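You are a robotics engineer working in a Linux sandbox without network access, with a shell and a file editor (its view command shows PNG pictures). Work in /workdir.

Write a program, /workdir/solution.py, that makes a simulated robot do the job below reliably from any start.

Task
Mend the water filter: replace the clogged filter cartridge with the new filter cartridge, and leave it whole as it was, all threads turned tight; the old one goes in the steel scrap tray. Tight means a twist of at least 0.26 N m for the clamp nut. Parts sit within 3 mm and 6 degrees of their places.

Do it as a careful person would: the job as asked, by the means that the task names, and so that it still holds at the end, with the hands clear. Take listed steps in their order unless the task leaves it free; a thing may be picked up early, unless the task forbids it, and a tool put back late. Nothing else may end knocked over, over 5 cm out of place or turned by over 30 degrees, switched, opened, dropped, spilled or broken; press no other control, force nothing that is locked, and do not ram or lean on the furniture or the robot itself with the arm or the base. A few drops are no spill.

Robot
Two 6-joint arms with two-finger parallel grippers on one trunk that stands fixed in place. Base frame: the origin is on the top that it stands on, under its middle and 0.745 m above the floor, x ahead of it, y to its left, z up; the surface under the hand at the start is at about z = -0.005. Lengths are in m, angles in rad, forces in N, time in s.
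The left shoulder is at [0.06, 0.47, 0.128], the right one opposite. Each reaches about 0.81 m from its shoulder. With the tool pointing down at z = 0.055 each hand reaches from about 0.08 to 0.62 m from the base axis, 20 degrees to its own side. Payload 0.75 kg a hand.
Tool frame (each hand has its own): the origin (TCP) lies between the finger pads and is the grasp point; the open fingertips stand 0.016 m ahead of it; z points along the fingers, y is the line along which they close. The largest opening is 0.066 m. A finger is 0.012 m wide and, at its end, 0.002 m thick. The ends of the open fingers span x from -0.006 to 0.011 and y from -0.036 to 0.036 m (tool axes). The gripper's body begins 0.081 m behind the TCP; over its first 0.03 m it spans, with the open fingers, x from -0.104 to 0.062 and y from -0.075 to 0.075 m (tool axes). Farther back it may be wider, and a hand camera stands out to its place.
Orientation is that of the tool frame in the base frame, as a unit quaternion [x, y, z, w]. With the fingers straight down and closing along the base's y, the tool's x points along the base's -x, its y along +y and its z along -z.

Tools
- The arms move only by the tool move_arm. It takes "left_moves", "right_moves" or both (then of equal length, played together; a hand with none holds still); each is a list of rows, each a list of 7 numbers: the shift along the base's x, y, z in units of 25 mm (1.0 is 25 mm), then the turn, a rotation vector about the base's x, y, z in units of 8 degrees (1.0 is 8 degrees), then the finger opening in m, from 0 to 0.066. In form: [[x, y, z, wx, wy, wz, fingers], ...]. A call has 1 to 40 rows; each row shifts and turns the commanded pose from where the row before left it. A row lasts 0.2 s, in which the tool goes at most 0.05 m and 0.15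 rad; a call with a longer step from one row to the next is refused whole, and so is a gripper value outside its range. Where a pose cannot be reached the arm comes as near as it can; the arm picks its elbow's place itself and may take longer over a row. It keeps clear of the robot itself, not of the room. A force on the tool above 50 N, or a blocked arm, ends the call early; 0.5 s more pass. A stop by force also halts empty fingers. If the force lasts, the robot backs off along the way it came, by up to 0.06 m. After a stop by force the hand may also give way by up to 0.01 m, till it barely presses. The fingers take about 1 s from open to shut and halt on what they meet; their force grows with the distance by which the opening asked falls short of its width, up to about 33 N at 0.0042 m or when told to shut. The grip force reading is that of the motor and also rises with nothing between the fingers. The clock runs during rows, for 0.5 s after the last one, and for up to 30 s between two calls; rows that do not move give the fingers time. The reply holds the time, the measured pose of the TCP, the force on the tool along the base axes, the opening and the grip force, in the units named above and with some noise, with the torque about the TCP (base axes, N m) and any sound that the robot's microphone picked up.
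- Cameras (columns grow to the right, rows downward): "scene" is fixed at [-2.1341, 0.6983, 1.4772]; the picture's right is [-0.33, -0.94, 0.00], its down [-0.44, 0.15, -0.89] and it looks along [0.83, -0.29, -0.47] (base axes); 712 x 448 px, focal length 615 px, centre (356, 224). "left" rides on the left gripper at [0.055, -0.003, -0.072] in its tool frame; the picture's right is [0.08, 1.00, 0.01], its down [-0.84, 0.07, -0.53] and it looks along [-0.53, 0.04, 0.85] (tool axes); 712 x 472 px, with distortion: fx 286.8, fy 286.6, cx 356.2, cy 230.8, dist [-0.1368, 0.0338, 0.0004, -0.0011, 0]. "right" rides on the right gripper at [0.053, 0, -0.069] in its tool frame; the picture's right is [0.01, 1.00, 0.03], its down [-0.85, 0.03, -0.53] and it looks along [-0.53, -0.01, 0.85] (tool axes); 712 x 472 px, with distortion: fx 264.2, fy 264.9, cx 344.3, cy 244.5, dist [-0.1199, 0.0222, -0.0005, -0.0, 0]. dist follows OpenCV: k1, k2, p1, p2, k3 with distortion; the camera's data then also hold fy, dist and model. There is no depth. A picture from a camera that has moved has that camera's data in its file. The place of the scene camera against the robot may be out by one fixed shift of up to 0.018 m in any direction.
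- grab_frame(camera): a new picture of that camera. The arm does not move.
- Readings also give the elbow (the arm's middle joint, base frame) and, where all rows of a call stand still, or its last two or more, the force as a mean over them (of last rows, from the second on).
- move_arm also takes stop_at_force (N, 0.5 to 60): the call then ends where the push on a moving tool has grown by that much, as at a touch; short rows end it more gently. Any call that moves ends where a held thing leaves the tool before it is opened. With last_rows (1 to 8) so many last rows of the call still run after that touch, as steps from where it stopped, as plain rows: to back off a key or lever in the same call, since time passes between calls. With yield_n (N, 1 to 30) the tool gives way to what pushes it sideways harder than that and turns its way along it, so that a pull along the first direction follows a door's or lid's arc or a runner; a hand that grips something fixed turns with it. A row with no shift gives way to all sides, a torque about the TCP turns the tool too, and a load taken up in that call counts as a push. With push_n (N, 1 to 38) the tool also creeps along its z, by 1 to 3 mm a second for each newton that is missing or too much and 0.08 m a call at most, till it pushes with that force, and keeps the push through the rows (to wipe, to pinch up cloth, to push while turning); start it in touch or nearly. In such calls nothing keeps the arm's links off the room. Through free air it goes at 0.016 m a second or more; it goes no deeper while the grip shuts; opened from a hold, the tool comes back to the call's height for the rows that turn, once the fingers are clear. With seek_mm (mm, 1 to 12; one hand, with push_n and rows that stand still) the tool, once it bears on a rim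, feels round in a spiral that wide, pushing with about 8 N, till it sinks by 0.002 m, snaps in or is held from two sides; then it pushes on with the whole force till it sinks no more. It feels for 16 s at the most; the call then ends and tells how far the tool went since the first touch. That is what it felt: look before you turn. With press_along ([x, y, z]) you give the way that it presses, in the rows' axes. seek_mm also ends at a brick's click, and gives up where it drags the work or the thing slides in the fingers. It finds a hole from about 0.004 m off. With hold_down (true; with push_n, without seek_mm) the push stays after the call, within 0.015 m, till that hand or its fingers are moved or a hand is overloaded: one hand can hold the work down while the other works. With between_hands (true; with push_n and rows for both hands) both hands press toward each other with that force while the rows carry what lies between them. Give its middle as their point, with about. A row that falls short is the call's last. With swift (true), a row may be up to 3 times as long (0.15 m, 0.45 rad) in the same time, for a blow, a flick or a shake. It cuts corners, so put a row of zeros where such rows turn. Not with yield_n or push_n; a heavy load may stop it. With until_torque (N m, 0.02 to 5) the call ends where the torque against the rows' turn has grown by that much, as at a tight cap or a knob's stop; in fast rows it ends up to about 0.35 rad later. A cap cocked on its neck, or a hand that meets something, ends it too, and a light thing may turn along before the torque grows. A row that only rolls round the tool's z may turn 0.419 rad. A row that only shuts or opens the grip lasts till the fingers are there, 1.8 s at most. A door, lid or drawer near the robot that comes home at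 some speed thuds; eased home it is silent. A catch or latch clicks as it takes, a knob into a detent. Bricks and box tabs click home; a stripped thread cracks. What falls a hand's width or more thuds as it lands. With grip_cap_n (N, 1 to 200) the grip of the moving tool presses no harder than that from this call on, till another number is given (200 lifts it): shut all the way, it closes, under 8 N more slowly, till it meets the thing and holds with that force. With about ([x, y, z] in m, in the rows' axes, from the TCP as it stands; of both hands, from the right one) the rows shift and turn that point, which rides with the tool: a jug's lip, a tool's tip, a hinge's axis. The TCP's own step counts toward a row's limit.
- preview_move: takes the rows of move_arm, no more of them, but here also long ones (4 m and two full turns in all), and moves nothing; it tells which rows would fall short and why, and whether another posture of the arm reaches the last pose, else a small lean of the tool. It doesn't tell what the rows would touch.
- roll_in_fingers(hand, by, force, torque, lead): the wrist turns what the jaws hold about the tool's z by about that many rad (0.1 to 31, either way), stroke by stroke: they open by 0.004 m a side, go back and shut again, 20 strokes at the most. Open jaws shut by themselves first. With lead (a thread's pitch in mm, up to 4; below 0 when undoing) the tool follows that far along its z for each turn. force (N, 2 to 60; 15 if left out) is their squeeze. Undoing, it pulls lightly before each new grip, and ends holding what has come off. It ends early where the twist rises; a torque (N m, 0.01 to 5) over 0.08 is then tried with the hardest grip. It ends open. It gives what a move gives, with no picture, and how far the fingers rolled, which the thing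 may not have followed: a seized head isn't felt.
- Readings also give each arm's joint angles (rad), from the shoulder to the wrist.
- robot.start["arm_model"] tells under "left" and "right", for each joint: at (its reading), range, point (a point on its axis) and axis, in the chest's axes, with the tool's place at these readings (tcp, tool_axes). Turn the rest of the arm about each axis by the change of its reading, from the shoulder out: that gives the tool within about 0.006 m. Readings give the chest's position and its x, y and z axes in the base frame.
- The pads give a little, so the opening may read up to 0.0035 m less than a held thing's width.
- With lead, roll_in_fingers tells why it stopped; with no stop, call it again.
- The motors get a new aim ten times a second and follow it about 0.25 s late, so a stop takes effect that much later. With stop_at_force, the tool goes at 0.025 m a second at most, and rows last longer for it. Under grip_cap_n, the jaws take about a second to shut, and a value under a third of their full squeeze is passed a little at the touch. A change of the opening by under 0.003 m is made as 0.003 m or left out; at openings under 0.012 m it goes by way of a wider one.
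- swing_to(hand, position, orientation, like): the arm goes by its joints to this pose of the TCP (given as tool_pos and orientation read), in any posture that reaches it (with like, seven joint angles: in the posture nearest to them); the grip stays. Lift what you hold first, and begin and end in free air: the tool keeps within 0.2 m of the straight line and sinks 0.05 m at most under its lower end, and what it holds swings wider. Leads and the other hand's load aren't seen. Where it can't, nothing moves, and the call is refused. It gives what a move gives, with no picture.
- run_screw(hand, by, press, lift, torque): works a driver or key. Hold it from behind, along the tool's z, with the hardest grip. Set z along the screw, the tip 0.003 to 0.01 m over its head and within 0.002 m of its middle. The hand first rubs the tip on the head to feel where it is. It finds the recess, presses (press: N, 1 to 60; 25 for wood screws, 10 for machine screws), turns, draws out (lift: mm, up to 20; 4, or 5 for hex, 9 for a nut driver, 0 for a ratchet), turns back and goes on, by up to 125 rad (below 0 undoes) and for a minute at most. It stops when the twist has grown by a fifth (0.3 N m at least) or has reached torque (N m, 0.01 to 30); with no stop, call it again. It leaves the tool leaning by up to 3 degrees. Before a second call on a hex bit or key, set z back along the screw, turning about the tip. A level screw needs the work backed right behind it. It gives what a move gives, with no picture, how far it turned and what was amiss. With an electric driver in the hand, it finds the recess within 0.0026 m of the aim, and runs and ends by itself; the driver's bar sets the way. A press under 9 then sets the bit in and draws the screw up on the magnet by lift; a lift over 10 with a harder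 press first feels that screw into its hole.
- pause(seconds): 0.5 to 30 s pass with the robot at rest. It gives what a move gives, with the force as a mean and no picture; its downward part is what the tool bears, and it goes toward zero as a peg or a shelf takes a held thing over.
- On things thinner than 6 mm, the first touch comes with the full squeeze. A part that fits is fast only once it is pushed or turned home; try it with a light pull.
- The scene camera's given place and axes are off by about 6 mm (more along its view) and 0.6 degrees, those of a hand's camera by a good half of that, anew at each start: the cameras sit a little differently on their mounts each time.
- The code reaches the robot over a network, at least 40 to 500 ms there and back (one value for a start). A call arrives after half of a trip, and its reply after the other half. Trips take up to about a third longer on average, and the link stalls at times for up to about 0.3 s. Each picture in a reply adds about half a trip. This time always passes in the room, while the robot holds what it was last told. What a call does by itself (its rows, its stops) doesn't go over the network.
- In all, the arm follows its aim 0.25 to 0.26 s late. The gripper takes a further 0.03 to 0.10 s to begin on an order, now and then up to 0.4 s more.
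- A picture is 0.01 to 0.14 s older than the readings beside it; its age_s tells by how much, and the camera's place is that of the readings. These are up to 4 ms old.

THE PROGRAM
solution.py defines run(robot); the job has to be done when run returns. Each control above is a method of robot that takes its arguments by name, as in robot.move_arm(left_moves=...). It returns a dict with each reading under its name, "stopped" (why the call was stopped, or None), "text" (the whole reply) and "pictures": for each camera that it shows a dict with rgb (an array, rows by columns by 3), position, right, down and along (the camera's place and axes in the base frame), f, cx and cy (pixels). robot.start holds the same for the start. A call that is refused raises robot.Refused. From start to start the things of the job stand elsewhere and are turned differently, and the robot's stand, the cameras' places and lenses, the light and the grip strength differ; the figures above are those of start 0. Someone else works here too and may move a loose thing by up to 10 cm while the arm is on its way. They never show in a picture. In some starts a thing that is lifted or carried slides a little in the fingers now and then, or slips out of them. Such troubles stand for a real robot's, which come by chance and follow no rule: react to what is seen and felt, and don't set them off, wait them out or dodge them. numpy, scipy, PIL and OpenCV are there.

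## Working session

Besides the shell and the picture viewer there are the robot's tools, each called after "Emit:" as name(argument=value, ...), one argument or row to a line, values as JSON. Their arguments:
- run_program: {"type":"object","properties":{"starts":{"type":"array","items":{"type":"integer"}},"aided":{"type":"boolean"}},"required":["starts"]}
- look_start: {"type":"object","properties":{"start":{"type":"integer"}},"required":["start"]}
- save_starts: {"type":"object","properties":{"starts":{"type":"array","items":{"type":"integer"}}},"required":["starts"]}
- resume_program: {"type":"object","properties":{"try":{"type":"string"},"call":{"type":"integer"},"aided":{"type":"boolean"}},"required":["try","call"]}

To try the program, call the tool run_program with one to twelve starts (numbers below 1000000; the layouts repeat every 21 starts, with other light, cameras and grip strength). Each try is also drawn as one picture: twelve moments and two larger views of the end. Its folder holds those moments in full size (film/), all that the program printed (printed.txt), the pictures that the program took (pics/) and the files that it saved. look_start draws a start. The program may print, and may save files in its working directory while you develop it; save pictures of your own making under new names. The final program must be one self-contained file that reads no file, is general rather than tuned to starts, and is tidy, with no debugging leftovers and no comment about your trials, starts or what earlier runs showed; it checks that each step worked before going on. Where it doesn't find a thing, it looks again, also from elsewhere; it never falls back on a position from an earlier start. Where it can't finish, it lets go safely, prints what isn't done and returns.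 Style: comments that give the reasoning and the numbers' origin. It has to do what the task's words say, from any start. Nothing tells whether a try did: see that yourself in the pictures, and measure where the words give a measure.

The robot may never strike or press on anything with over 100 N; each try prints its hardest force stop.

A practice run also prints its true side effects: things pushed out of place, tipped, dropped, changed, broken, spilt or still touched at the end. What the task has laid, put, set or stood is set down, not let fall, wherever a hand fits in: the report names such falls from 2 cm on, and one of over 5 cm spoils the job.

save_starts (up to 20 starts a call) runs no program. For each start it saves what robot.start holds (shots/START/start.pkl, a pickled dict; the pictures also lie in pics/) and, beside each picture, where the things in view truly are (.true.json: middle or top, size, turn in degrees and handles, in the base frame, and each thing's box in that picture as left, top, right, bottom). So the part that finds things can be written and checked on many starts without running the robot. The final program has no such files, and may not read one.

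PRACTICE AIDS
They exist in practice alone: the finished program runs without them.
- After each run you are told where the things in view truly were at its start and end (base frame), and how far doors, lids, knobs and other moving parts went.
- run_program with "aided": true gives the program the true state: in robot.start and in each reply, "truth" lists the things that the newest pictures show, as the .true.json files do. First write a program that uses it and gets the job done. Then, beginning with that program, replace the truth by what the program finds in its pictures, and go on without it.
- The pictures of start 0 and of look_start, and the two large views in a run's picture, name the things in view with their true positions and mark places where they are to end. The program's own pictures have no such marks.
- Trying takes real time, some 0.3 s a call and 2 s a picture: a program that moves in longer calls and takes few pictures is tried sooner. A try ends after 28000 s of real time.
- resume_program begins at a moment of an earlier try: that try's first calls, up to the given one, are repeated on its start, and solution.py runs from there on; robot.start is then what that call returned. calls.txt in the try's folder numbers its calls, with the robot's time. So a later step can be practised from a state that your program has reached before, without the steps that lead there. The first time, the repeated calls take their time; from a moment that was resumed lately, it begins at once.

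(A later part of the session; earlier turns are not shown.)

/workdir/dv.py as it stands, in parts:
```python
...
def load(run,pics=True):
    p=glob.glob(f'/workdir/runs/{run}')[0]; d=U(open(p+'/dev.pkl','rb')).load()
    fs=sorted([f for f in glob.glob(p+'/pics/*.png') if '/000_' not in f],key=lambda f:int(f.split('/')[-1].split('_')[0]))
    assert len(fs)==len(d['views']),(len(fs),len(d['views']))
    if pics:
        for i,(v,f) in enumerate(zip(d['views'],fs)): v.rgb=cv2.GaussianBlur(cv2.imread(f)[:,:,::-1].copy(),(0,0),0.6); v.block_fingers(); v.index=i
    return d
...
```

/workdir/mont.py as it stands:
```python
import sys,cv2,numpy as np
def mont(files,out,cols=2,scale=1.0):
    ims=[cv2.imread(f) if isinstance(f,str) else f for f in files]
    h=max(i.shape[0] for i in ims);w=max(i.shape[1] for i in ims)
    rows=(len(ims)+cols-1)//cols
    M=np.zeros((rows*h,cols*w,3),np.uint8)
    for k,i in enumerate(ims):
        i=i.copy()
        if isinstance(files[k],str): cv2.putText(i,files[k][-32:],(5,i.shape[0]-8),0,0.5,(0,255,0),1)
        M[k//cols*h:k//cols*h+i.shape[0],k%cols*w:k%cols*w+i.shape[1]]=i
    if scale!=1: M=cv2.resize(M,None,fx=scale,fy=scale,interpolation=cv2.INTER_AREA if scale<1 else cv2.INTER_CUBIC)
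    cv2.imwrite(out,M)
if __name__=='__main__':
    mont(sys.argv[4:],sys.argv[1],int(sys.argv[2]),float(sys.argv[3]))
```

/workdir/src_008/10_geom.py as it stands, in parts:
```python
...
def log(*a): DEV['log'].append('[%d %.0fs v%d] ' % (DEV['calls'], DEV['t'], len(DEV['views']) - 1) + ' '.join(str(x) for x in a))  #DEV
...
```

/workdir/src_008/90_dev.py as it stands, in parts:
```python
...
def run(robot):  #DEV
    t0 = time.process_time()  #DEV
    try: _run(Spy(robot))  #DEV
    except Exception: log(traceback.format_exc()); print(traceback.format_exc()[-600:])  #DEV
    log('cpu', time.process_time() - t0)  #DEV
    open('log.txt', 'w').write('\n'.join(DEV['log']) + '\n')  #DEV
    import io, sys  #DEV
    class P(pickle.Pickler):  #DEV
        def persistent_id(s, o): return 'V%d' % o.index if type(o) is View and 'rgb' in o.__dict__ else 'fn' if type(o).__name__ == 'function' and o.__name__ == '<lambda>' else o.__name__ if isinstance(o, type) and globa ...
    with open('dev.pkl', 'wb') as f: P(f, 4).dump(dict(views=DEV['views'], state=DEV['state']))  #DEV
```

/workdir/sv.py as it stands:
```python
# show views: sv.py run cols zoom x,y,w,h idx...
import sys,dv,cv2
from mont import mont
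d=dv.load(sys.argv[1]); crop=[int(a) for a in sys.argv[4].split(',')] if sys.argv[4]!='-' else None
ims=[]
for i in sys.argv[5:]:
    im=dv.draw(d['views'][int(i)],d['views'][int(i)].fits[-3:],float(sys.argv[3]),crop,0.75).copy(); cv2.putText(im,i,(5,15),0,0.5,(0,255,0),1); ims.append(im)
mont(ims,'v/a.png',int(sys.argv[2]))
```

Emit:
run_program(
  starts=[0,1,3,4,5,6,7,8,10,11,12,13],
  aided=true,
)

```text
start 0: the program ran to its end; ended at 904 s after 558 calls; force stops 0; side effects: none; picture: runs/009_start0/film.png
truly, at the start (base frame, m): filter cartridge middle [0.059, -0.102, 0.024], turned 166.0 degrees; baffle disc middle [0.19, 0.074, 0.108], turned -83.0 degrees; filter bowl middle [0.19, 0.074, 0.083], turned -83.0 degrees; sealing collar middle [0.19, 0.074, 0.13], turned -83.0 degrees; clamp nut middle [0.19, 0.074, 0.148], turned -101.0 degrees; clogged filter cartridge middle [0.19, 0.074, 0.071], turned -83.0 degrees; steel scrap tray top [0.331, -0.188, -0.001], turned 95.0 degrees; steel scrap tray middle [0.331, -0.188, 0.011], turned 95.0 degrees
truly, at the end (base frame, m): filter cartridge middle [0.19, 0.074, 0.071], turned -165.0 degrees; baffle disc middle [0.19, 0.074, 0.108], turned -83.0 degrees; filter bowl middle [0.19, 0.074, 0.083], turned -83.0 degrees; sealing collar middle [0.189, 0.074, 0.13], turned -83.0 degrees; clamp nut middle [0.19, 0.074, 0.147], turned 85.0 degrees; clogged filter cartridge middle [0.333, -0.189, 0.028], turned -82.0 degrees; steel scrap tray top [0.331, -0.188, -0.001], turned 95.0 degrees; steel scrap tray middle [0.331, -0.188, 0.011], turned 95.0 degrees

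start 1: the program ran to its end; ended at 451 s after 272 calls; force stops 0; side effects: none; picture: runs/009_start1/film.png
truly, at the start (base frame, m): filter cartridge middle [0.31, 0.006, 0.025], turned -33.0 degrees; baffle disc middle [0.155, 0.098, 0.102], turned -84.0 degrees; filter bowl middle [0.155, 0.098, 0.079], turned -84.0 degrees; clamp nut middle [0.155, 0.098, 0.137], turned -84.0 degrees; clogged filter cartridge middle [0.155, 0.098, 0.069], turned -84.0 degrees; steel scrap tray top [0.175, -0.184, 0.004], turned 138.0 degrees; steel scrap tray middle [0.175, -0.184, 0.015], turned 138.0 degrees; leaflet middle [0.433, -0.393, 0.124], turned -75.0 degrees
truly, at the end (base frame, m): 
Traceback (most recent call last):
  File "solution.py", line 1429, in run
    try: _run(Spy(robot))  #DEV
         ~~~~^^^^^^^^^^^^
  File "solution.py", line 1408, in run
    job.work()
    ~~~~~~~~^^
  File "solution.py", line 1397, in work
    self.attempt(self.park, part)
    ~~~~~~~~~~~~^^^^^^^^^^^^^^^^^
  File "solution.py", line 1387, in attempt
    raise Trouble(reason)
<run_path>.Trouble: the fingers missed the baffle disc

start 3: the program ran to its end; ended at 712 s after 376 calls; force stops 1, the hardest at 60 N; side effects: none; picture: runs/009_start3/film.png
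truly, at the start (base frame, m): filter cartridge middle [0.087, 0.089, 0.018], turned 171.0 degrees; baffle disc middle [0.172, 0.167, 0.1], turned -95.0 degrees; filter bowl middle [0.172, 0.167, 0.075], turned -95.0 degrees; clamp nut middle [0.172, 0.167, 0.139], turned 38.0 degrees; clogged filter cartridge middle [0.172, 0.167, 0.064], turned -95.0 degrees; steel scrap tray top [0.024, -0.263, -0.005], turned -77.0 degrees; leaflet middle [0.381, -0.394, 0.133], turned -90.0 degrees; lotion bottle middle [0.141, -0.673, 0.081], turned -44.0 degrees
truly, at the end (base frame, m): filter cartridge middle [0.032, -0.262, 0.022], turned -85.0 degrees; baffle disc middle [0.329, 0.182, -0.001], turned -132.0 degrees; filter bowl middle [0.05, 0.225, 0.029], turned -111.0 degrees; sealing collar middle [0.248, 0.303, -0.003], turned -96.0 degrees; clamp nut middle [0.291, 0.222, 0.001], turned 65.0 degrees; clogged filter cartridge middle [0.171, 0.168, 0.064], turned -96.0 degrees; steel scrap tray top [0.024, -0.263, -0.005], turned -77.0 degrees; leaflet middle [0.381, -0.394, 0.133], turned -90.0 degrees; steel scrap tray middle [0.024, -0.263, 0.006], turned -77.0 degrees
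Traceback (most recent call last):
  File "solution.py", line 1429, in run
    try: _run(Spy(robot))  #DEV
         ~~~~^^^^^^^^^^^^
  File "solution.py", line 1408, in run
    job.work()
    ~~~~~~~~^^
  File "solution.py", line 1400, in work
    self.attempt(self.mount, part)
    ~~~~~~~~~~~~^^^^^^^^^^^^^^^^^^
  File "solution.py", line 1387, in attempt
    raise Trouble(reason)
<run_path>.Trouble: the left hand was stopped: stopped in row 2 (left hand): the force on the tool passed its limit at 60 N (the readings are from after the stop); the commanded pose is now the measured one

start 4: the program ran to its end; ended at 834 s after 539 calls; force stops 0; side effects: none; picture: runs/009_start4/film.png
truly, at the start (base frame, m): filter cartridge middle [0.061, -0.086, 0.027], turned 165.0 degrees; baffle disc middle [0.105, 0.233, 0.112], turned -88.0 degrees; filter bowl middle [0.105, 0.233, 0.087], turned -88.0 degrees; clamp nut middle [0.105, 0.233, 0.151], turned -88.0 degrees; clogged filter cartridge middle [0.105, 0.233, 0.075], turned -88.0 degrees; steel scrap tray top [0.137, -0.274, 0.003], turned -86.0 degrees; leaflet middle [0.372, -0.361, 0.141], turned -85.0 degrees; steel scrap tray middle [0.137, -0.274, 0.014], turned -86.0 degrees
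truly, at the end (base frame, m): filter cartridge middle [0.106, 0.233, 0.075], turned -165.0 degrees; baffle disc middle [0.106, 0.233, 0.112], turned -88.0 degrees; filter bowl middle [0.106, 0.233, 0.087], turned -88.0 degrees; clamp nut middle [0.105, 0.233, 0.151], turned 126.0 degrees; clogged filter cartridge middle [0.137, -0.276, 0.031], turned -29.0 degrees; steel scrap tray top [0.137, -0.274, 0.003], turned -86.0 degrees; leaflet middle [0.372, -0.361, 0.141], turned -85.0 degrees; steel scrap tray middle [0.137, -0.274, 0.014], turned -86.0 degrees

start 5: the program ran to its end; ended at 968 s after 604 calls; force stops 0; side effects: none; picture: runs/009_start5/film.png
truly, at the start (base frame, m): filter cartridge middle [0.321, -0.048, 0.024], turned -39.0 degrees; baffle disc middle [0.171, 0.075, 0.102], turned -88.0 degrees; filter bowl middle [0.171, 0.075, 0.078], turned -88.0 degrees; sealing collar middle [0.171, 0.075, 0.121], turned -88.0 degrees; clamp nut middle [0.171, 0.075, 0.137], turned -88.0 degrees; clogged filter cartridge middle [0.171, 0.075, 0.068], turned -88.0 degrees; steel scrap tray top [0.114, -0.178, 0.002], turned -56.0 degrees; lotion tube middle [0.296, 0.208, 0.058], turned -93.0 degrees; steel scrap tray middle [0.114, -0.178, 0.014], turned -56.0 degrees
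truly, at the end (base frame, m): filter cartridge middle [0.172, 0.075, 0.068], turned -41.0 degrees; baffle disc middle [0.171, 0.075, 0.102], turned -70.0 degrees; filter bowl middle [0.171, 0.076, 0.078], turned -87.0 degrees; sealing collar middle [0.171, 0.076, 0.121], turned -87.0 degrees; clamp nut middle [0.171, 0.075, 0.137], turned 105.0 degrees; clogged filter cartridge middle [0.116, -0.182, 0.028], turned -86.0 degrees; steel scrap tray top [0.114, -0.178, 0.002], turned -56.0 degrees; lotion tube middle [0.296, 0.208, 0.058], turned -93.0 degrees; steel scrap tray middle [0.114, -0.178, 0.014], turned -56.0 degrees; leaflet middle [0.511, -0.475, 0.135], turned -81.0 degrees

start 6: the program ran to its end; ended at 992 s after 531 calls; force stops 0; side effects: none; picture: runs/009_start6/film.png
truly, at the start (base frame, m): filter cartridge middle [0.103, 0.088, 0.018], turned -17.0 degrees; baffle disc middle [0.209, 0.106, 0.098], turned -92.0 degrees; filter bowl middle [0.209, 0.106, 0.074], turned -92.0 degrees; sealing collar middle [0.209, 0.106, 0.118], turned -92.0 degrees; clamp nut middle [0.209, 0.106, 0.134], turned -92.0 degrees; clogged filter cartridge middle [0.209, 0.106, 0.063], turned -92.0 degrees; steel scrap tray top [0.229, -0.2, -0.005], turned -131.0 degrees; steel scrap tray middle [0.229, -0.2, 0.005], turned -131.0 degrees
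truly, at the end (base frame, m): filter cartridge middle [0.21, 0.106, 0.063], turned -166.0 degrees; baffle disc middle [0.21, 0.106, 0.098], turned -92.0 degrees; filter bowl middle [0.209, 0.107, 0.074], turned -93.0 degrees; sealing collar middle [0.209, 0.106, 0.118], turned -93.0 degrees; clamp nut middle [0.209, 0.106, 0.134], turned -24.0 degrees; clogged filter cartridge middle [0.223, -0.203, 0.022], turned -92.0 degrees; steel scrap tray top [0.229, -0.2, -0.005], turned -131.0 degrees; steel scrap tray middle [0.229, -0.2, 0.005], turned -131.0 degrees; leaflet middle [0.492, -0.425, 0.126], turned -97.0 degrees

start 7: the program ran to its end; ended at 400 s after 219 calls; force stops 0; side effects: none; picture: runs/009_start7/film.png
truly, at the start (base frame, m): filter cartridge middle [0.182, -0.17, 0.025], turned 83.0 degrees; baffle disc middle [0.208, 0.102, 0.111], turned -96.0 degrees; filter bowl middle [0.208, 0.102, 0.085], turned -96.0 degrees; sealing collar middle [0.208, 0.102, 0.133], turned -96.0 degrees; clamp nut middle [0.208, 0.102, 0.152], turned 49.0 degrees; clogged filter cartridge middle [0.208, 0.102, 0.074], turned -96.0 degrees; steel scrap tray top [0.216, -0.341, -0.001], turned -110.0 degrees; steel scrap tray middle [0.216, -0.341, 0.009], turned -110.0 degrees; leaflet middle [0.4, -0.498, 0.133], turned -95.0 degrees
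truly, at the end (base frame, m): filter cartridge middle [0.182, -0.17, 0.025], turned 83.0 degrees; baffle disc middle [0.35, 0.182, 0.004], turned -97.0 degrees; filter bowl middle [0.149, 0.223, 0.036], turned -39.0 degrees; sealing collar middle [0.208, 0.262, 0.002], turned -111.0 degrees; clamp nut middle [0.29, 0.202, 0.006], turned 38.0 degrees; clogged filter cartridge middle [0.358, 0.049, 0.019], turned -70.0 degrees; steel scrap tray top [0.216, -0.341, -0.001], turned -110.0 degrees; steel scrap tray middle [0.216, -0.341, 0.009], turned -110.0 degrees; leaflet middle [0.4, -0.498, 0.133], turned -95.0 degrees
e "solution.py", line 1429, in run
    try: _run(Spy(robot))  #DEV
         ~~~~^^^^^^^^^^^^
  File "solution.py", line 1408, in run
    job.work()
    ~~~~~~~~^^
  File "solution.py", line 1398, in work
    self.attempt(self.scrap, self.old)
    ~~~~~~~~~~~~^^^^^^^^^^^^^^^^^^^^^^
  File "solution.py", line 1379, in attempt
    return step(*parts)
  File "solution.py", line 1243, in scrap
    self.fetch(arm, part)
    ~~~~~~~~~~^^^^^^^^^^^
  File "solution.py", line 1226, in fetch
    raise Trouble('the %s is out of reach' % part.name)
<run_path>.Trouble: the clogged cartridge is out of reach

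start 8: the program ran to its end; ended at 633 s after 428 calls; force stops 2, the hardest at 55 N; side effects: cool bowl is still touched; picture: runs/009_start8/film.png
truly, at the start (base frame, m): filter cartridge middle [0.182, -0.064, 0.025], turned 60.0 degrees; baffle disc middle [0.122, 0.112, 0.103], turned -83.0 degrees; filter bowl middle [0.122, 0.112, 0.079], turned -83.0 degrees; sealing collar middle [0.122, 0.112, 0.122], turned -83.0 degrees; clamp nut middle [0.122, 0.112, 0.139], turned 26.0 degrees; clogged filter cartridge middle [0.122, 0.112, 0.069], turned -83.0 degrees; steel scrap tray top [0.054, -0.173, 0.002], turned -72.0 degrees; cream tube middle [0.23, -0.292, 0.083], turned 136.0 degrees; steel scrap tray middle [0.054, -0.173, 0.014], turned -72.0 degrees; leaflet middle [0.442, -0.362, 0.136], turned -103.0 degrees
truly, at the end (base frame, m): filter cartridge middle [0.123, 0.112, 0.069], turned 135.0 degrees; baffle disc middle [0.122, 0.113, 0.103], turned -109.0 degrees; filter bowl middle [0.116, 0.118, 0.248], turned -88.0 degrees; sealing collar middle [0.266, 0.201, 0.005], turned -83.0 degrees; clamp nut middle [0.208, 0.222, 0.008], turned 6.0 degrees; clogged filter cartridge middle [0.059, -0.164, 0.029], turned -83.0 degrees; steel scrap tray top [0.054, -0.173, 0.002], turned -72.0 degrees; cream tube middle [0.23, -0.292, 0.083], turned 136.0 degrees; leaflet middle [0.442, -0.362, 0.136], turned -103.0 degrees; steel scrap tray middle [0.054, -0.173, 0.014], turned -72.0 degrees
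Traceback (most recent call last):
  File "solution.py", line 1429, in run
    try: _run(Spy(robot))  #DEV
         ~~~~^^^^^^^^^^^^
  File "solution.py", line 1408, in run
    job.work()
    ~~~~~~~~^^
  File "solution.py", line 1400, in work
    self.attempt(self.mount, part)
    ~~~~~~~~~~~~^^^^^^^^^^^^^^^^^^
  File "solution.py", line 1387, in attempt
    raise Trouble(reason)
<run_path>.Trouble: the filter bowl did not go down the rod

start 10: the program ran to its end; ended at 942 s after 606 calls; force stops 0; side effects: none; picture: runs/009_start10/film.png
truly, at the start (base frame, m): filter cartridge middle [0.096, -0.022, 0.022], turned -119.0 degrees; baffle disc middle [0.261, 0.079, 0.102], turned -91.0 degrees; filter bowl middle [0.261, 0.079, 0.078], turned -91.0 degrees; sealing collar middle [0.261, 0.079, 0.122], turned -91.0 degrees; clamp nut middle [0.261, 0.079, 0.139], turned 87.0 degrees; clogged filter cartridge middle [0.261, 0.079, 0.067], turned -91.0 degrees; steel scrap tray top [0.213, -0.402, -0.001], turned -80.0 degrees; steel scrap tray middle [0.213, -0.402, 0.01], turned -80.0 degrees
truly, at the end (base frame, m): filter cartridge middle [0.261, 0.08, 0.067], turned -123.0 degrees; baffle disc middle [0.261, 0.08, 0.102], turned -93.0 degrees; filter bowl middle [0.261, 0.078, 0.078], turned -105.0 degrees; sealing collar middle [0.261, 0.08, 0.122], turned -114.0 degrees; clamp nut middle [0.261, 0.079, 0.138], turned -150.0 degrees; clogged filter cartridge middle [0.213, -0.402, 0.026], turned -94.0 degrees; steel scrap tray top [0.213, -0.402, -0.001], turned -80.0 degrees; steel scrap tray middle [0.213, -0.402, 0.01], turned -80.0 degrees; rose wax refill middle [0.188, -0.611, 0.049], turned 122.0 degrees

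start 11: the program ran to its end; ended at 676 s after 398 calls; force stops 0; side effects: none; picture: runs/009_start11/film.png
truly, at the start (base frame, m): filter cartridge middle [0.122, 0.027, 0.022], turned 82.0 degrees; baffle disc middle [0.23, 0.121, 0.104], turned -97.0 degrees; filter bowl middle [0.23, 0.121, 0.079], turned -97.0 degrees; sealing collar middle [0.23, 0.121, 0.124], turned -97.0 degrees; clamp nut middle [0.23, 0.121, 0.14], turned -96.0 degrees; clogged filter cartridge middle [0.23, 0.121, 0.068], turned -97.0 degrees; steel scrap tray top [0.123, -0.153, -0.001], turned 99.0 degrees; leaflet middle [0.399, -0.475, 0.125], turned -105.0 degrees; washing-up liquid middle [0.383, 0.263, 0.107], turned 6.0 degrees
truly, at the end (base frame, m): filter cartridge middle [0.23, 0.121, 0.068], turned 97.0 degrees; baffle disc middle [0.23, 0.121, 0.104], turned -102.0 degrees; filter bowl middle [0.229, 0.12, 0.079], turned -97.0 degrees; sealing collar middle [0.143, 0.225, 0.001], turned 49.0 degrees; clamp nut middle [0.224, 0.266, 0.005], turned -10.0 degrees; clogged filter cartridge middle [0.123, -0.153, 0.027], turned -97.0 degrees; steel scrap tray top [0.123, -0.153, -0.001], turned 99.0 degrees; washing-up liquid middle [0.383, 0.263, 0.107], turned 6.0 degrees; leaflet middle [0.399, -0.475, 0.125], turned -105.0 degrees; lotion tube middle [0.31, -0.071, 0.055], turned -156.0 degrees; steel scrap tray middle [0.123, -0.153, 0.011], turned 99.0 degrees
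Traceback (most recent call last):
  File "solution.py", line 1429, in run
    try: _run(Spy(robot))  #DEV
         ~~~~^^^^^^^^^^^^
  File "solution.py", line 1408, in run
    job.work()
    ~~~~~~~~^^
  File "solution.py", line 1400, in work
    self.attempt(self.mount, part)
    ~~~~~~~~~~~~^^^^^^^^^^^^^^^^^^
  File "solution.py", line 1387, in attempt
    raise Trouble(reason)
<run_path>.Trouble: the left hand fell short of its aim

start 12: the program ran to its end; ended at 916 s after 539 calls; force stops 0; side effects: none; picture: runs/009_start12/film.png
truly, at the start (base frame, m): filter cartridge middle [0.254, 0.124, 0.018], turned 31.0 degrees; baffle disc middle [0.156, 0.119, 0.101], turned -83.0 degrees; filter bowl middle [0.156, 0.119, 0.076], turned -83.0 degrees; sealing collar middle [0.156, 0.119, 0.122], turned -83.0 degrees; clamp nut middle [0.156, 0.119, 0.14], turned 135.0 degrees; clogged filter cartridge middle [0.156, 0.119, 0.065], turned -83.0 degrees; steel scrap tray top [0.116, -0.291, -0.005], turned -50.0 degrees; leaflet middle [0.485, -0.366, 0.114], turned -91.0 degrees; steel scrap tray middle [0.116, -0.291, 0.006], turned -50.0 degrees
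truly, at the end (base frame, m): filter cartridge middle [0.156, 0.119, 0.065], turned 15.0 degrees; baffle disc middle [0.155, 0.119, 0.101], turned -83.0 degrees; filter bowl middle [0.156, 0.119, 0.076], turned -72.0 degrees; sealing collar middle [0.155, 0.119, 0.122], turned -54.0 degrees; clamp nut middle [0.156, 0.119, 0.139], turned 82.0 degrees; clogged filter cartridge middle [0.115, -0.293, 0.023], turned -8.0 degrees; steel scrap tray top [0.116, -0.291, -0.005], turned -50.0 degrees; steel scrap tray middle [0.116, -0.291, 0.006], turned -50.0 degrees; leaflet middle [0.485, -0.366, 0.114], turned -91.0 degrees

start 13: the program ran to its end; ended at 961 s after 621 calls; force stops 0; side effects: none; picture: runs/009_start13/film.png
truly, at the start (base frame, m): filter cartridge middle [0.182, -0.095, 0.02], turned -47.0 degrees; baffle disc middle [0.249, 0.089, 0.104], turned -92.0 degrees; filter bowl middle [0.249, 0.089, 0.079], turned -92.0 degrees; sealing collar middle [0.249, 0.089, 0.125], turned -92.0 degrees; clamp nut middle [0.249, 0.089, 0.143], turned 163.0 degrees; clogged filter cartridge middle [0.249, 0.089, 0.068], turned -92.0 degrees; steel scrap tray top [0.321, -0.213, -0.004], turned -19.0 degrees; steel scrap tray middle [0.321, -0.213, 0.006], turned -19.0 degrees
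truly, at the end (base frame, m): filter cartridge middle [0.249, 0.089, 0.068], turned -137.0 degrees; baffle disc middle [0.249, 0.09, 0.104], turned -106.0 degrees; filter bowl middle [0.249, 0.09, 0.079], turned -77.0 degrees; sealing collar middle [0.249, 0.09, 0.125], turned -93.0 degrees; clamp nut middle [0.249, 0.089, 0.142], turned 180.0 degrees; clogged filter cartridge middle [0.321, -0.214, 0.024], turned 29.0 degrees; steel scrap tray top [0.322, -0.213, -0.004], turned -19.0 degrees; steel scrap tray middle [0.322, -0.213, 0.006], turned -19.0 degrees; leaflet middle [0.536, -0.398, 0.116], turned -90.0 degrees
```

```bash
cd /workdir; sed -i 's/print(traceback.format_exc()\[-600:\])/print(traceback.format_exc().splitlines()[-1][:150])/' src/90_dev.py; cat > ev.sh <<'E'
#!/bin/bash
for d in runs/$1_start*; do echo "-- ${d#runs/} wind: $(grep -h ' wind ' $d/log.txt | awk '{printf "%s ",$5}') seat: $(grep -h MOUNTED $d/log.txt | awk '{printf "%s ",$NF}') stirs $(grep -c STIR $d/log.txt)"; grep -h "MISHAP\|SEARCH\|SHORT" $d/log.txt | cut -c1-${2:-110} | head -${3:-9}; done
E
chmod +x ev.sh; ./ev.sh 009
```

```text
-- 009_start0 wind: 0.44 0.51 0.57 0.61  seat: -0.4 0.6 -0.5 -1.5 -0.6  stirs 0
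[246 417s v43]   SEARCH scrap tray None
-- 009_start1 wind:  seat:  stirs 0
[190 310s v34] MISHAP the baffle disc slipped out of the fingers
[194 316s v35]   SEARCH baffle disc None
[196 320s v36]   SEARCH baffle disc None
[198 324s v37]   SEARCH baffle disc None
[200 327s v38]   SEARCH baffle disc [104.1 201.   -0.3]
[202 336s v39]   SEARCH baffle disc None
[206 345s v41]   SEARCH baffle disc None
[210 354s v43]   SEARCH baffle disc None
[232 384s v44] MISHAP the fingers missed the baffle disc
-- 009_start10 wind: 0.29 0.18 0.12 0.32 0.40 0.51 0.62  seat: 0.4 -0.6 0.1 -0.9 -0.2  stirs 4
[394 612s v58] MISHAP the filter bowl did not go down the rod
-- 009_start11 wind:  seat: 1.0 1.5 -43.2  stirs 0
[373 606s v58]   SEARCH filter bowl [157.5 160.7  -2. ]
[373 606s v58] MISHAP the filter bowl is not in its seat
[377 617s v59]   SEARCH filter bowl [231.6  89.   -2. ]
[380 628s v60]   SEARCH filter bowl None
[382 633s v61]   SEARCH filter bowl None
[384 637s v62]   SEARCH filter bowl None
[386 642s v63]   SEARCH filter bowl None
[388 646s v64]   SEARCH filter bowl [522.2 456.   -1.7]
[390 654s v65]   SEARCH filter bowl None
-- 009_start12 wind: 0.42 0.62  seat: 1.6 -0.1 1.1 -0.0 0.6  stirs 4
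[369 625s v58] MISHAP the filter bowl did not go down the rod
-- 009_start13 wind: 0.36 0.59  seat: 0.4 -0.4 -0.1 -0.6 0.5  stirs 0
[235 383s v41]   SEARCH clogged cartridge [110.  155.3  -5.5]
[235 383s v41] MISHAP the clogged cartridge is out of reach again
[289 463s v48]   SEARCH scrap tray None
-- 009_start3 wind:  seat:  stirs 0
[162 314s v33]   SEARCH baffle disc None
[164 317s v34]   SEARCH baffle disc None
[195 367s v40]   SEARCH clogged cartridge None
[197 371s v41]   SEARCH clogged cartridge [86.6 85.  -8.9]
[245 452s v48]   SEARCH scrap tray None
[267 494s v53]   SEARCH new cartridge None
[269 499s v54]   SEARCH new cartridge None
[271 503s v55]   SEARCH new cartridge [137.6  66.8  -8.1]
[273 508s v56]   SEARCH new cartridge None
-- 009_start4 wind: 0.37 0.52 0.61  seat: 1.1 0.4 0.4 -0.1 -0.7  stirs 0
-- 009_start5 wind: 0.16 0.35 0.40 0.44 0.52 0.55 0.56 0.59  seat: 2.2 0.4 0.1 0.0 0.5  stirs 2
[248 421s v43]   SEARCH scrap tray None
[266 445s v47]   SEARCH scrap tray [ 112.7 -175.2   -2.8]
-- 009_start6 wind: 0.36 0.47 0.56 0.37 0.39 0.44 0.55 0.61  seat: 1.8 2.0 0.4 1.6 0.8  stirs 1
[242 467s v43]   SEARCH scrap tray None
[244 472s v44]   SEARCH scrap tray [ 223.9 -203.2  -10.1]
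[260 497s v47]   SEARCH scrap tray [ 231.3 -200.7  -10.1]
-- 009_start7 wind:  seat:  stirs 0
[213 389s v38] MISHAP the clogged cartridge slipped out of the fingers
[217 396s v39]   SEARCH clogged cartridge None
[219 400s v40]   SEARCH clogged cartridge [ 178.  -173.8   -4. ]
-- 009_start8 wind:  seat: 0.8 -0.1  stirs 5
[151 267s v30] MISHAP the filter bowl slipped out of the fingers
[155 273s v31]   SEARCH filter bowl [168.6 262.5  -1.5]
[157 276s v32]   SEARCH filter bowl [166.8 262.3  -1. ]
[382 566s v60] MISHAP the left hand was stopped: stopped in row 2 (left hand): the force on the tool passed it
[395 581s v61] MISHAP the left hand was stopped: stopped in row 3 (left hand): the force on the tool passed it
[428 633s v63] MISHAP the filter bowl did not go down the rod
```

```bash
cd /workdir && for s in 1 7 8; do echo "-- $s"; grep -B5 -A4 "slipped" runs/009_start$s/log.txt | grep -v "find\|sink" | cut -c1-260 | head -10; done; python - <<'E'
import dv
for r,i,n in (('009_start1',(36,37,38,44),'baffle'),('009_start7',(40,),'clogged'),('009_start8',(31,32),'bowl')):
    d=dv.load(r,False)
    for k in i: print(r,k,[(t['name'],t.get('centre'),t.get('tilt')) for t in d['views'][k].truth if n in t['name']])
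E
python sv.py 009_start1 3 0.75 - 34 35 36; cp v/a.png v/b.png; python sv.py 009_start7 3 0.75 - 38 39 40; cp v/a.png v/c.png; python sv.py 009_start8 3 0.75 - 30 31 32; python -c "
import cv2,numpy as np
cv2.imwrite('v/a.png',np.vstack([cv2.imread('v/%s.png'%k) for k in 'bca']))"
```

```text
-- 1
[189 305s v34]   held baffle disc 0.88 [ 0.4 -0.  -1.2] change [ 0.4 -0.   0.1] tilt [-0.5 -0. ] open -1.2
[189 305s v34]   place baffle disc 0.42 [ 70.  220.   -1.5] 205
[189 305s v34]   travel left [ 72.2 220.   60.4] 0 cost 0.10 height 0.198
[190 310s v34]    > move_arm stopped in row 14 (left hand): the held thing left the tool; the commanded pose is now the measured one {'stopped in row 14 (left hand)': 'the held thing left the tool; the commanded pose is now the measured one'}
[190 310s v34]   STOPPED left stopped in row 14 (left hand): the held thing left the tool; the commanded pose is now the measured one [ 0.8 -3.8 -0.6] [ 0.1  0.7 -1.1]
[190 310s v34] MISHAP the baffle disc slipped out of the fingers
[192 314s v34] ===== park ['baffle disc']
[192 314s v34]   travel left [ 71.5 223.5 100.3] 0 cost 0.00 height 0.116
[194 316s v35]   spot baffle disc 0.0 [ 70.3 222.1  39.5] moved [ 0.9 -1.5  0.4] tilt 0.9 [120. 110.  65.]
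[194 316s v35]     backing baffle disc []
-- 7
[212 385s v38]   held clogged cartridge 0.92 [-1.4 -0.1  0.6] change [-0.7 -0.1  0.7] tilt [0.5 0.3] open -1.4
[212 385s v38]   place clogged cartridge 0.26 [310.   20.   -3.4] 13
[212 385s v38]   travel left [311.   19.9  82.9] 0 cost 0.03 height 0.224
[213 389s v38]    > move_arm stopped in row 11 (left hand): the held thing left the tool; the commanded pose is now the measured one {'heard': 'thud', 'stopped in row 11 (left hand)': 'the held thing left the tool; the commanded pose is now the measured one'}
[213 389s v38]   STOPPED left stopped in row 11 (left hand): the held thing left the tool; the commanded pose is now the measured one [  1.5  -3.3 -14.3] [ 1.1 -2.   0.6]
[213 389s v38] MISHAP the clogged cartridge slipped out of the fingers
[215 394s v38] ===== scrap ['clogged cartridge']
[215 394s v38]   travel left [310.8  22.9 155.2] 0 cost 0.00 height 0.155
[217 396s v39]   spot clogged cartridge 0.26 [307.9  21.9  48.7] moved [-1.  -1.  -2.2] tilt 1.7 [79. 48. 36.]
[217 396s v39]     backing clogged cartridge []
-- 8
[150 263s v30]   held filter bowl 0.83 [-0.1 -0.2 -1.4] change [ 0.4 -0.2 -0.5] tilt [-0.   0.1] open -1.1
[150 263s v30]   place filter bowl 0.28 [ 50.  220.   -0.4] 189
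[150 263s v30]   travel left [ 51.8 220.  101.9] 0 cost 0.10 height 0.245
[151 267s v30]    > move_arm stopped in row 12 (left hand): the held thing left the tool; the commanded pose is now the measured one {'heard': 'thud', 'stopped in row 12 (left hand)': 'the held thing left the tool; the commanded pose is now the measured one'}
[151 267s v30]   STOPPED left stopped in row 12 (left hand): the held thing left the tool; the commanded pose is now the measured one [ 0.3 -2.5 -3.1] [ 0.3  0.2 -1.7]
[151 267s v30] MISHAP the filter bowl slipped out of the fingers
[153 271s v30] ===== park ['filter bowl']
[153 271s v30]   travel left [ 52.3 222.2 162.2] 0 cost 0.00 height 0.162
[155 273s v31]   spot filter bowl 0.06 [ 49.7 221.6  42.6] moved [-0.6 -0.6 -0.1] tilt 0.7 [172. 124. 105.]
009_start1 36 [('baffle disc', [0.104, 0.199, 0.007], 180)]
009_start1 37 [('baffle disc', [0.104, 0.199, 0.007], 180)]
009_start1 38 [('baffle disc', [0.104, 0.199, 0.007], 180)]
009_start1 44 [('baffle disc', [0.104, 0.199, 0.007], 180)]
009_start7 40 [('clogged filter cartridge', [0.358, 0.049, 0.019], 90)]
009_start8 31 []
009_start8 32 []
```

View /workdir/v/a.png

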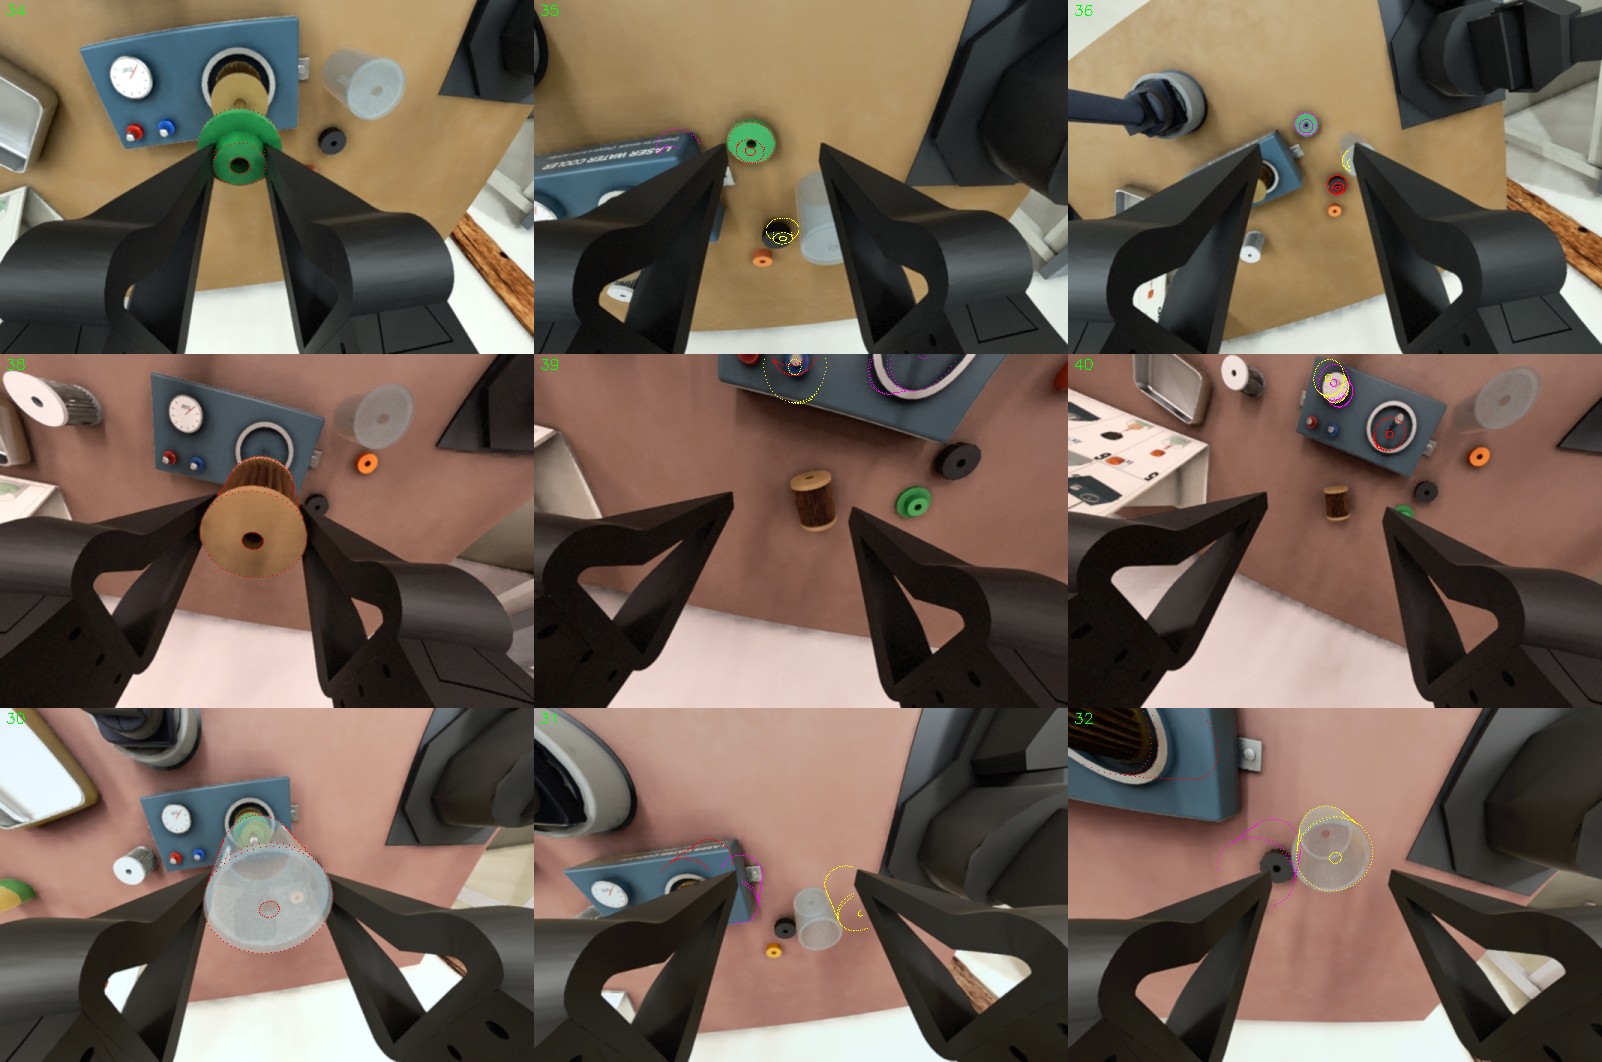

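```bash
cd /workdir && grep " spot\|housing \[" runs/009_start3/log.txt | sed -n 3,14p | cut -c1-170; echo; grep "spot filter bowl" runs/009_start11/log.txt | head -4| cut -c1-150; for s in 10 12; do grep -B16 "MISHAP the filter bowl" runs/009_start$s/log.txt | grep -v STIR | cut -c1-150 | head -7;  grep -A8 "MISHAP the filter bowl" runs/009_start$s/log.txt | tail -6 | cut -c1-150; done; grep -h "spot scrap" runs/009*/log.txt | awk '{printf "%s ", $7}'; python sv.py 009_start3 2 1.5 180,30,350,300 33 40; cp v/a.png v/b.png; python sv.py 009_start11 1 1.5 180,30,350,300 58; cp v/a.png v/c.png;  python sv.py 009_start5 3 1.5 180,30,350,300 43 46 47; python -c "
import cv2,numpy as np
r=lambda k:cv2.imread('v/%s.png'%k)
cv2.imwrite('v/a.png',np.vstack([np.hstack([r('b'),r('c')]),r('a')]))"
```

```text
[44 110s v20] housing [ 0.1718  0.1645  0.0373 -1.6603  1.0008] [0.89 0.9  0.99 0.93 0.89 0.94 0.96 0.97 0.94 0.92 0.94 0.89 0.91 0.85 0.9  0.93]
[46 114s v21]   spot clamp nut 0.88 [171.8 164.5 128. ] moved [ 0.1 -0.  -0.4] tilt 0.0 [26. 26. 27.]
[100 222s v24]   spot clamp nut 0.93 [291.  220.3  -7.7] moved [-0.2  0.2  0.2] tilt 0.3 [29.  29.  30.5]
[102 226s v25]   spot sealing collar 1.0 [171.9 164.6 114.3] moved [ 0.2  0.  -1. ] tilt 0.0 [194.  114.5  32. ]
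[128 262s v28]   spot sealing collar 0.97 [248.7 301.7  -8.6] moved [-1.3  1.9 -0. ] tilt 0.1 [186. 110.  29.]
[130 266s v29]   spot filter bowl 0.89 [171.9 164.6  37.3] moved [ 0.2  0.  -0.9] tilt 0.0 [91.  99.  95.5]
[160 310s v32]   spot filter bowl 0.71 [ 51.8 222.4 -10.1] moved [1.5 3.4 4.4] tilt 1.3 [109. 109. 104.]
[162 314s v33]   spot baffle disc 0.53 [171.8 164.8  91.8] moved [ 0.1  0.3 -1.5] tilt 0.0 [ 30.5 128.5  66. ]
[164 317s v34]   spot baffle disc 0.54 [171.8 164.6  96.9] moved [0.1 0.  3.6] tilt 0.0 [ 28.  113.5  58. ]
[166 322s v35]   spot baffle disc 0.69 [171.8 164.6  91.5] moved [ 0.1  0.  -1.8] tilt 0.0 [ 28. 113.  60.]
[168 327s v36]   spot baffle disc 0.93 [171.8 164.9  92.2] moved [0.  0.3 0.7] tilt 0.0 [ 28.  120.5  61.5]
[193 363s v39]   spot baffle disc 0.91 [330.7 180.2  -8.5] moved [-0.6  0.5  0.1] tilt 0.3 [ 31. 112.  56.]

[131 261s v29]   spot filter bowl 0.78 [233.8 115.2  42.3] moved [ 0.4 -0.9 -1.3] tilt 0.0 [111.  114.  107.5]
[160 301s v32]   spot filter bowl 0.83 [409.5 118.9  -3.4] moved [-0.2 -0.1  0. ] tilt 0.4 [116. 106.  99.]
[333 552s v55]   spot filter bowl 0.8 [408.8 119.2  -2.8] moved [-0.7  0.3  0.6] tilt 0.7 [113. 103.  95.]
[373 606s v58]   spot filter bowl 0.53 [233.8 115.1  41.1] moved [ 0.7  0.4 -0.8] tilt 0.0 [115.5 122.  120. ]
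[365 559s v55]   grip filter bowl -0.6
[367 561s v56]   held filter bowl 0.79 [ 1.4 -0.1 -1.9] change [ 1.3 -0.1  0.1] tilt [0.1 0.1] open -0.6
[367 561s v56]   travel left [262.5  78.6 234.6] 0 cost 0.00 height 0.235
[369 565s v57]   held filter bowl 0.78 [ 1.5 -0.1 -1.9] change [ 0.  0. -0.] tilt [0.1 0.1] open -0.6
[372 569s v57]   trim 3 [ 0.3 -0.4 -3.8] [ 0.  0. -0.] lag [ 1.8 -3.1  0.1]
[379 578s v57]   sink 7 [-0.4  0.2  2.3] [-0.3 -0.3 -0.2] lag [ 0.7 -1.9  2.2] pressed -1.0 [-1.1  1.7  1. ]
[381 581s v57]   trim 2 [ 0.1 -0.5  1.5] [-0.1 -0.1 -0.3] lag [ 0.6 -1.9  4.2]
[396 614s v59]   held filter bowl 0.84 [ 2.5 -0.4 -2.2] change [ 0. -0.  0.] tilt [-0.7  0.5] open -2.4
[399 618s v59]   trim 3 [-0.  -1.1 -1.8] [-0.1  0.2 -0.4] lag [ 0.3 -1.3 12.3]
[407 629s v59]   sink 8 [-0.3 -0.1  1.7] [ 0.4  0.5 -0.1] lag [ 0.6 -1.7  0.8] pressed 0.0 [ 0.3 -0.9  1.7]
[420 643s v59]   trim 13 [-0.3 -0.5  1.2] [-0.2  0.   0.1] lag [ 0.3 -3.2 13.7]
[429 655s v59]   sink 9 [-0.1  1.2 -0.6] [0.3 0.1 0.1] lag [ 0.7  0.3 -0.7] pressed 3.9 [ 0.8 -1.4  5.1]
[429 655s v59]   let go filter bowl [259.2  77.1  43.3] table 1.0
[340 570s v55]   grip filter bowl -1.6
[342 571s v56]   held filter bowl 0.81 [ 2.1 -0.1 -1.4] change [ 1.8 -0.1 -0.6] tilt [-0.1  0.1] open -1.6
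[342 571s v56]   travel left [154.1 118.9 235.2] 0 cost 0.00 height 0.235
[344 575s v57]   held filter bowl 0.84 [ 2.5 -0.4 -1.6] change [ 0.4 -0.3 -0.1] tilt [-0.4  0.4] open -1.6
[347 580s v57]   trim 3 [ 0.5 -0.  -3.9] [0.1 0.  0.2] lag [ 2.9  1.3 -0.2]
[354 590s v57]   sink 7 [-0.3 -1.3 -0.6] [ 0.1 -0.1 -0. ] lag [ 2.1 -0.   0.4] pressed 0.0 [-0.2  0.7  1.6]
[356 592s v57]   trim 2 [ 0.1  0.5 -0.6] [ 0.1  0.  -0.1] lag [1.9 0.9 0. ]
[371 627s v59]   held filter bowl 0.84 [ 0.1  0.2 -3.9] change [-0.1  0.1 -0. ] tilt [ 2.2 -0.3] open -2.2
[374 632s v59]   trim 3 [-0.1 -0.7 -3.4] [ 0.2  0.2 -0. ] lag [1.3 2.4 6.4]
[382 643s v59]   sink 8 [ 0.3 -1.5  1.4] [-0.1 -0.1 -0.1] lag [ 1.3  0.6 -0.2] pressed -0.3 [ 0.  -0.2  1.5]
[384 646s v59]   trim 2 [ 0.1 -0.4  0.4] [-0.1 -0.1  0.1] lag [1.2 0.5 0.6]
[393 657s v59]   sink 9 [ 0.4  0.1 -1.3] [0.2 0.  0.1] lag [ 2.2  1.8 -2.4] pressed 6.3 [-0.3  0.8  8.5]
[393 657s v59]   let go filter bowl [149.9 118.7  36.4] table -11.1
0.49 0.97 0.68 0.61 0.89 0.66 0.76 0.62 0.9 0.36 0.81 0.91 0.5 0.8 0.71 0.77 0.93 0.48 0.95 0.6 -0.27 -0.1 0.59 0.76 0.77 
```

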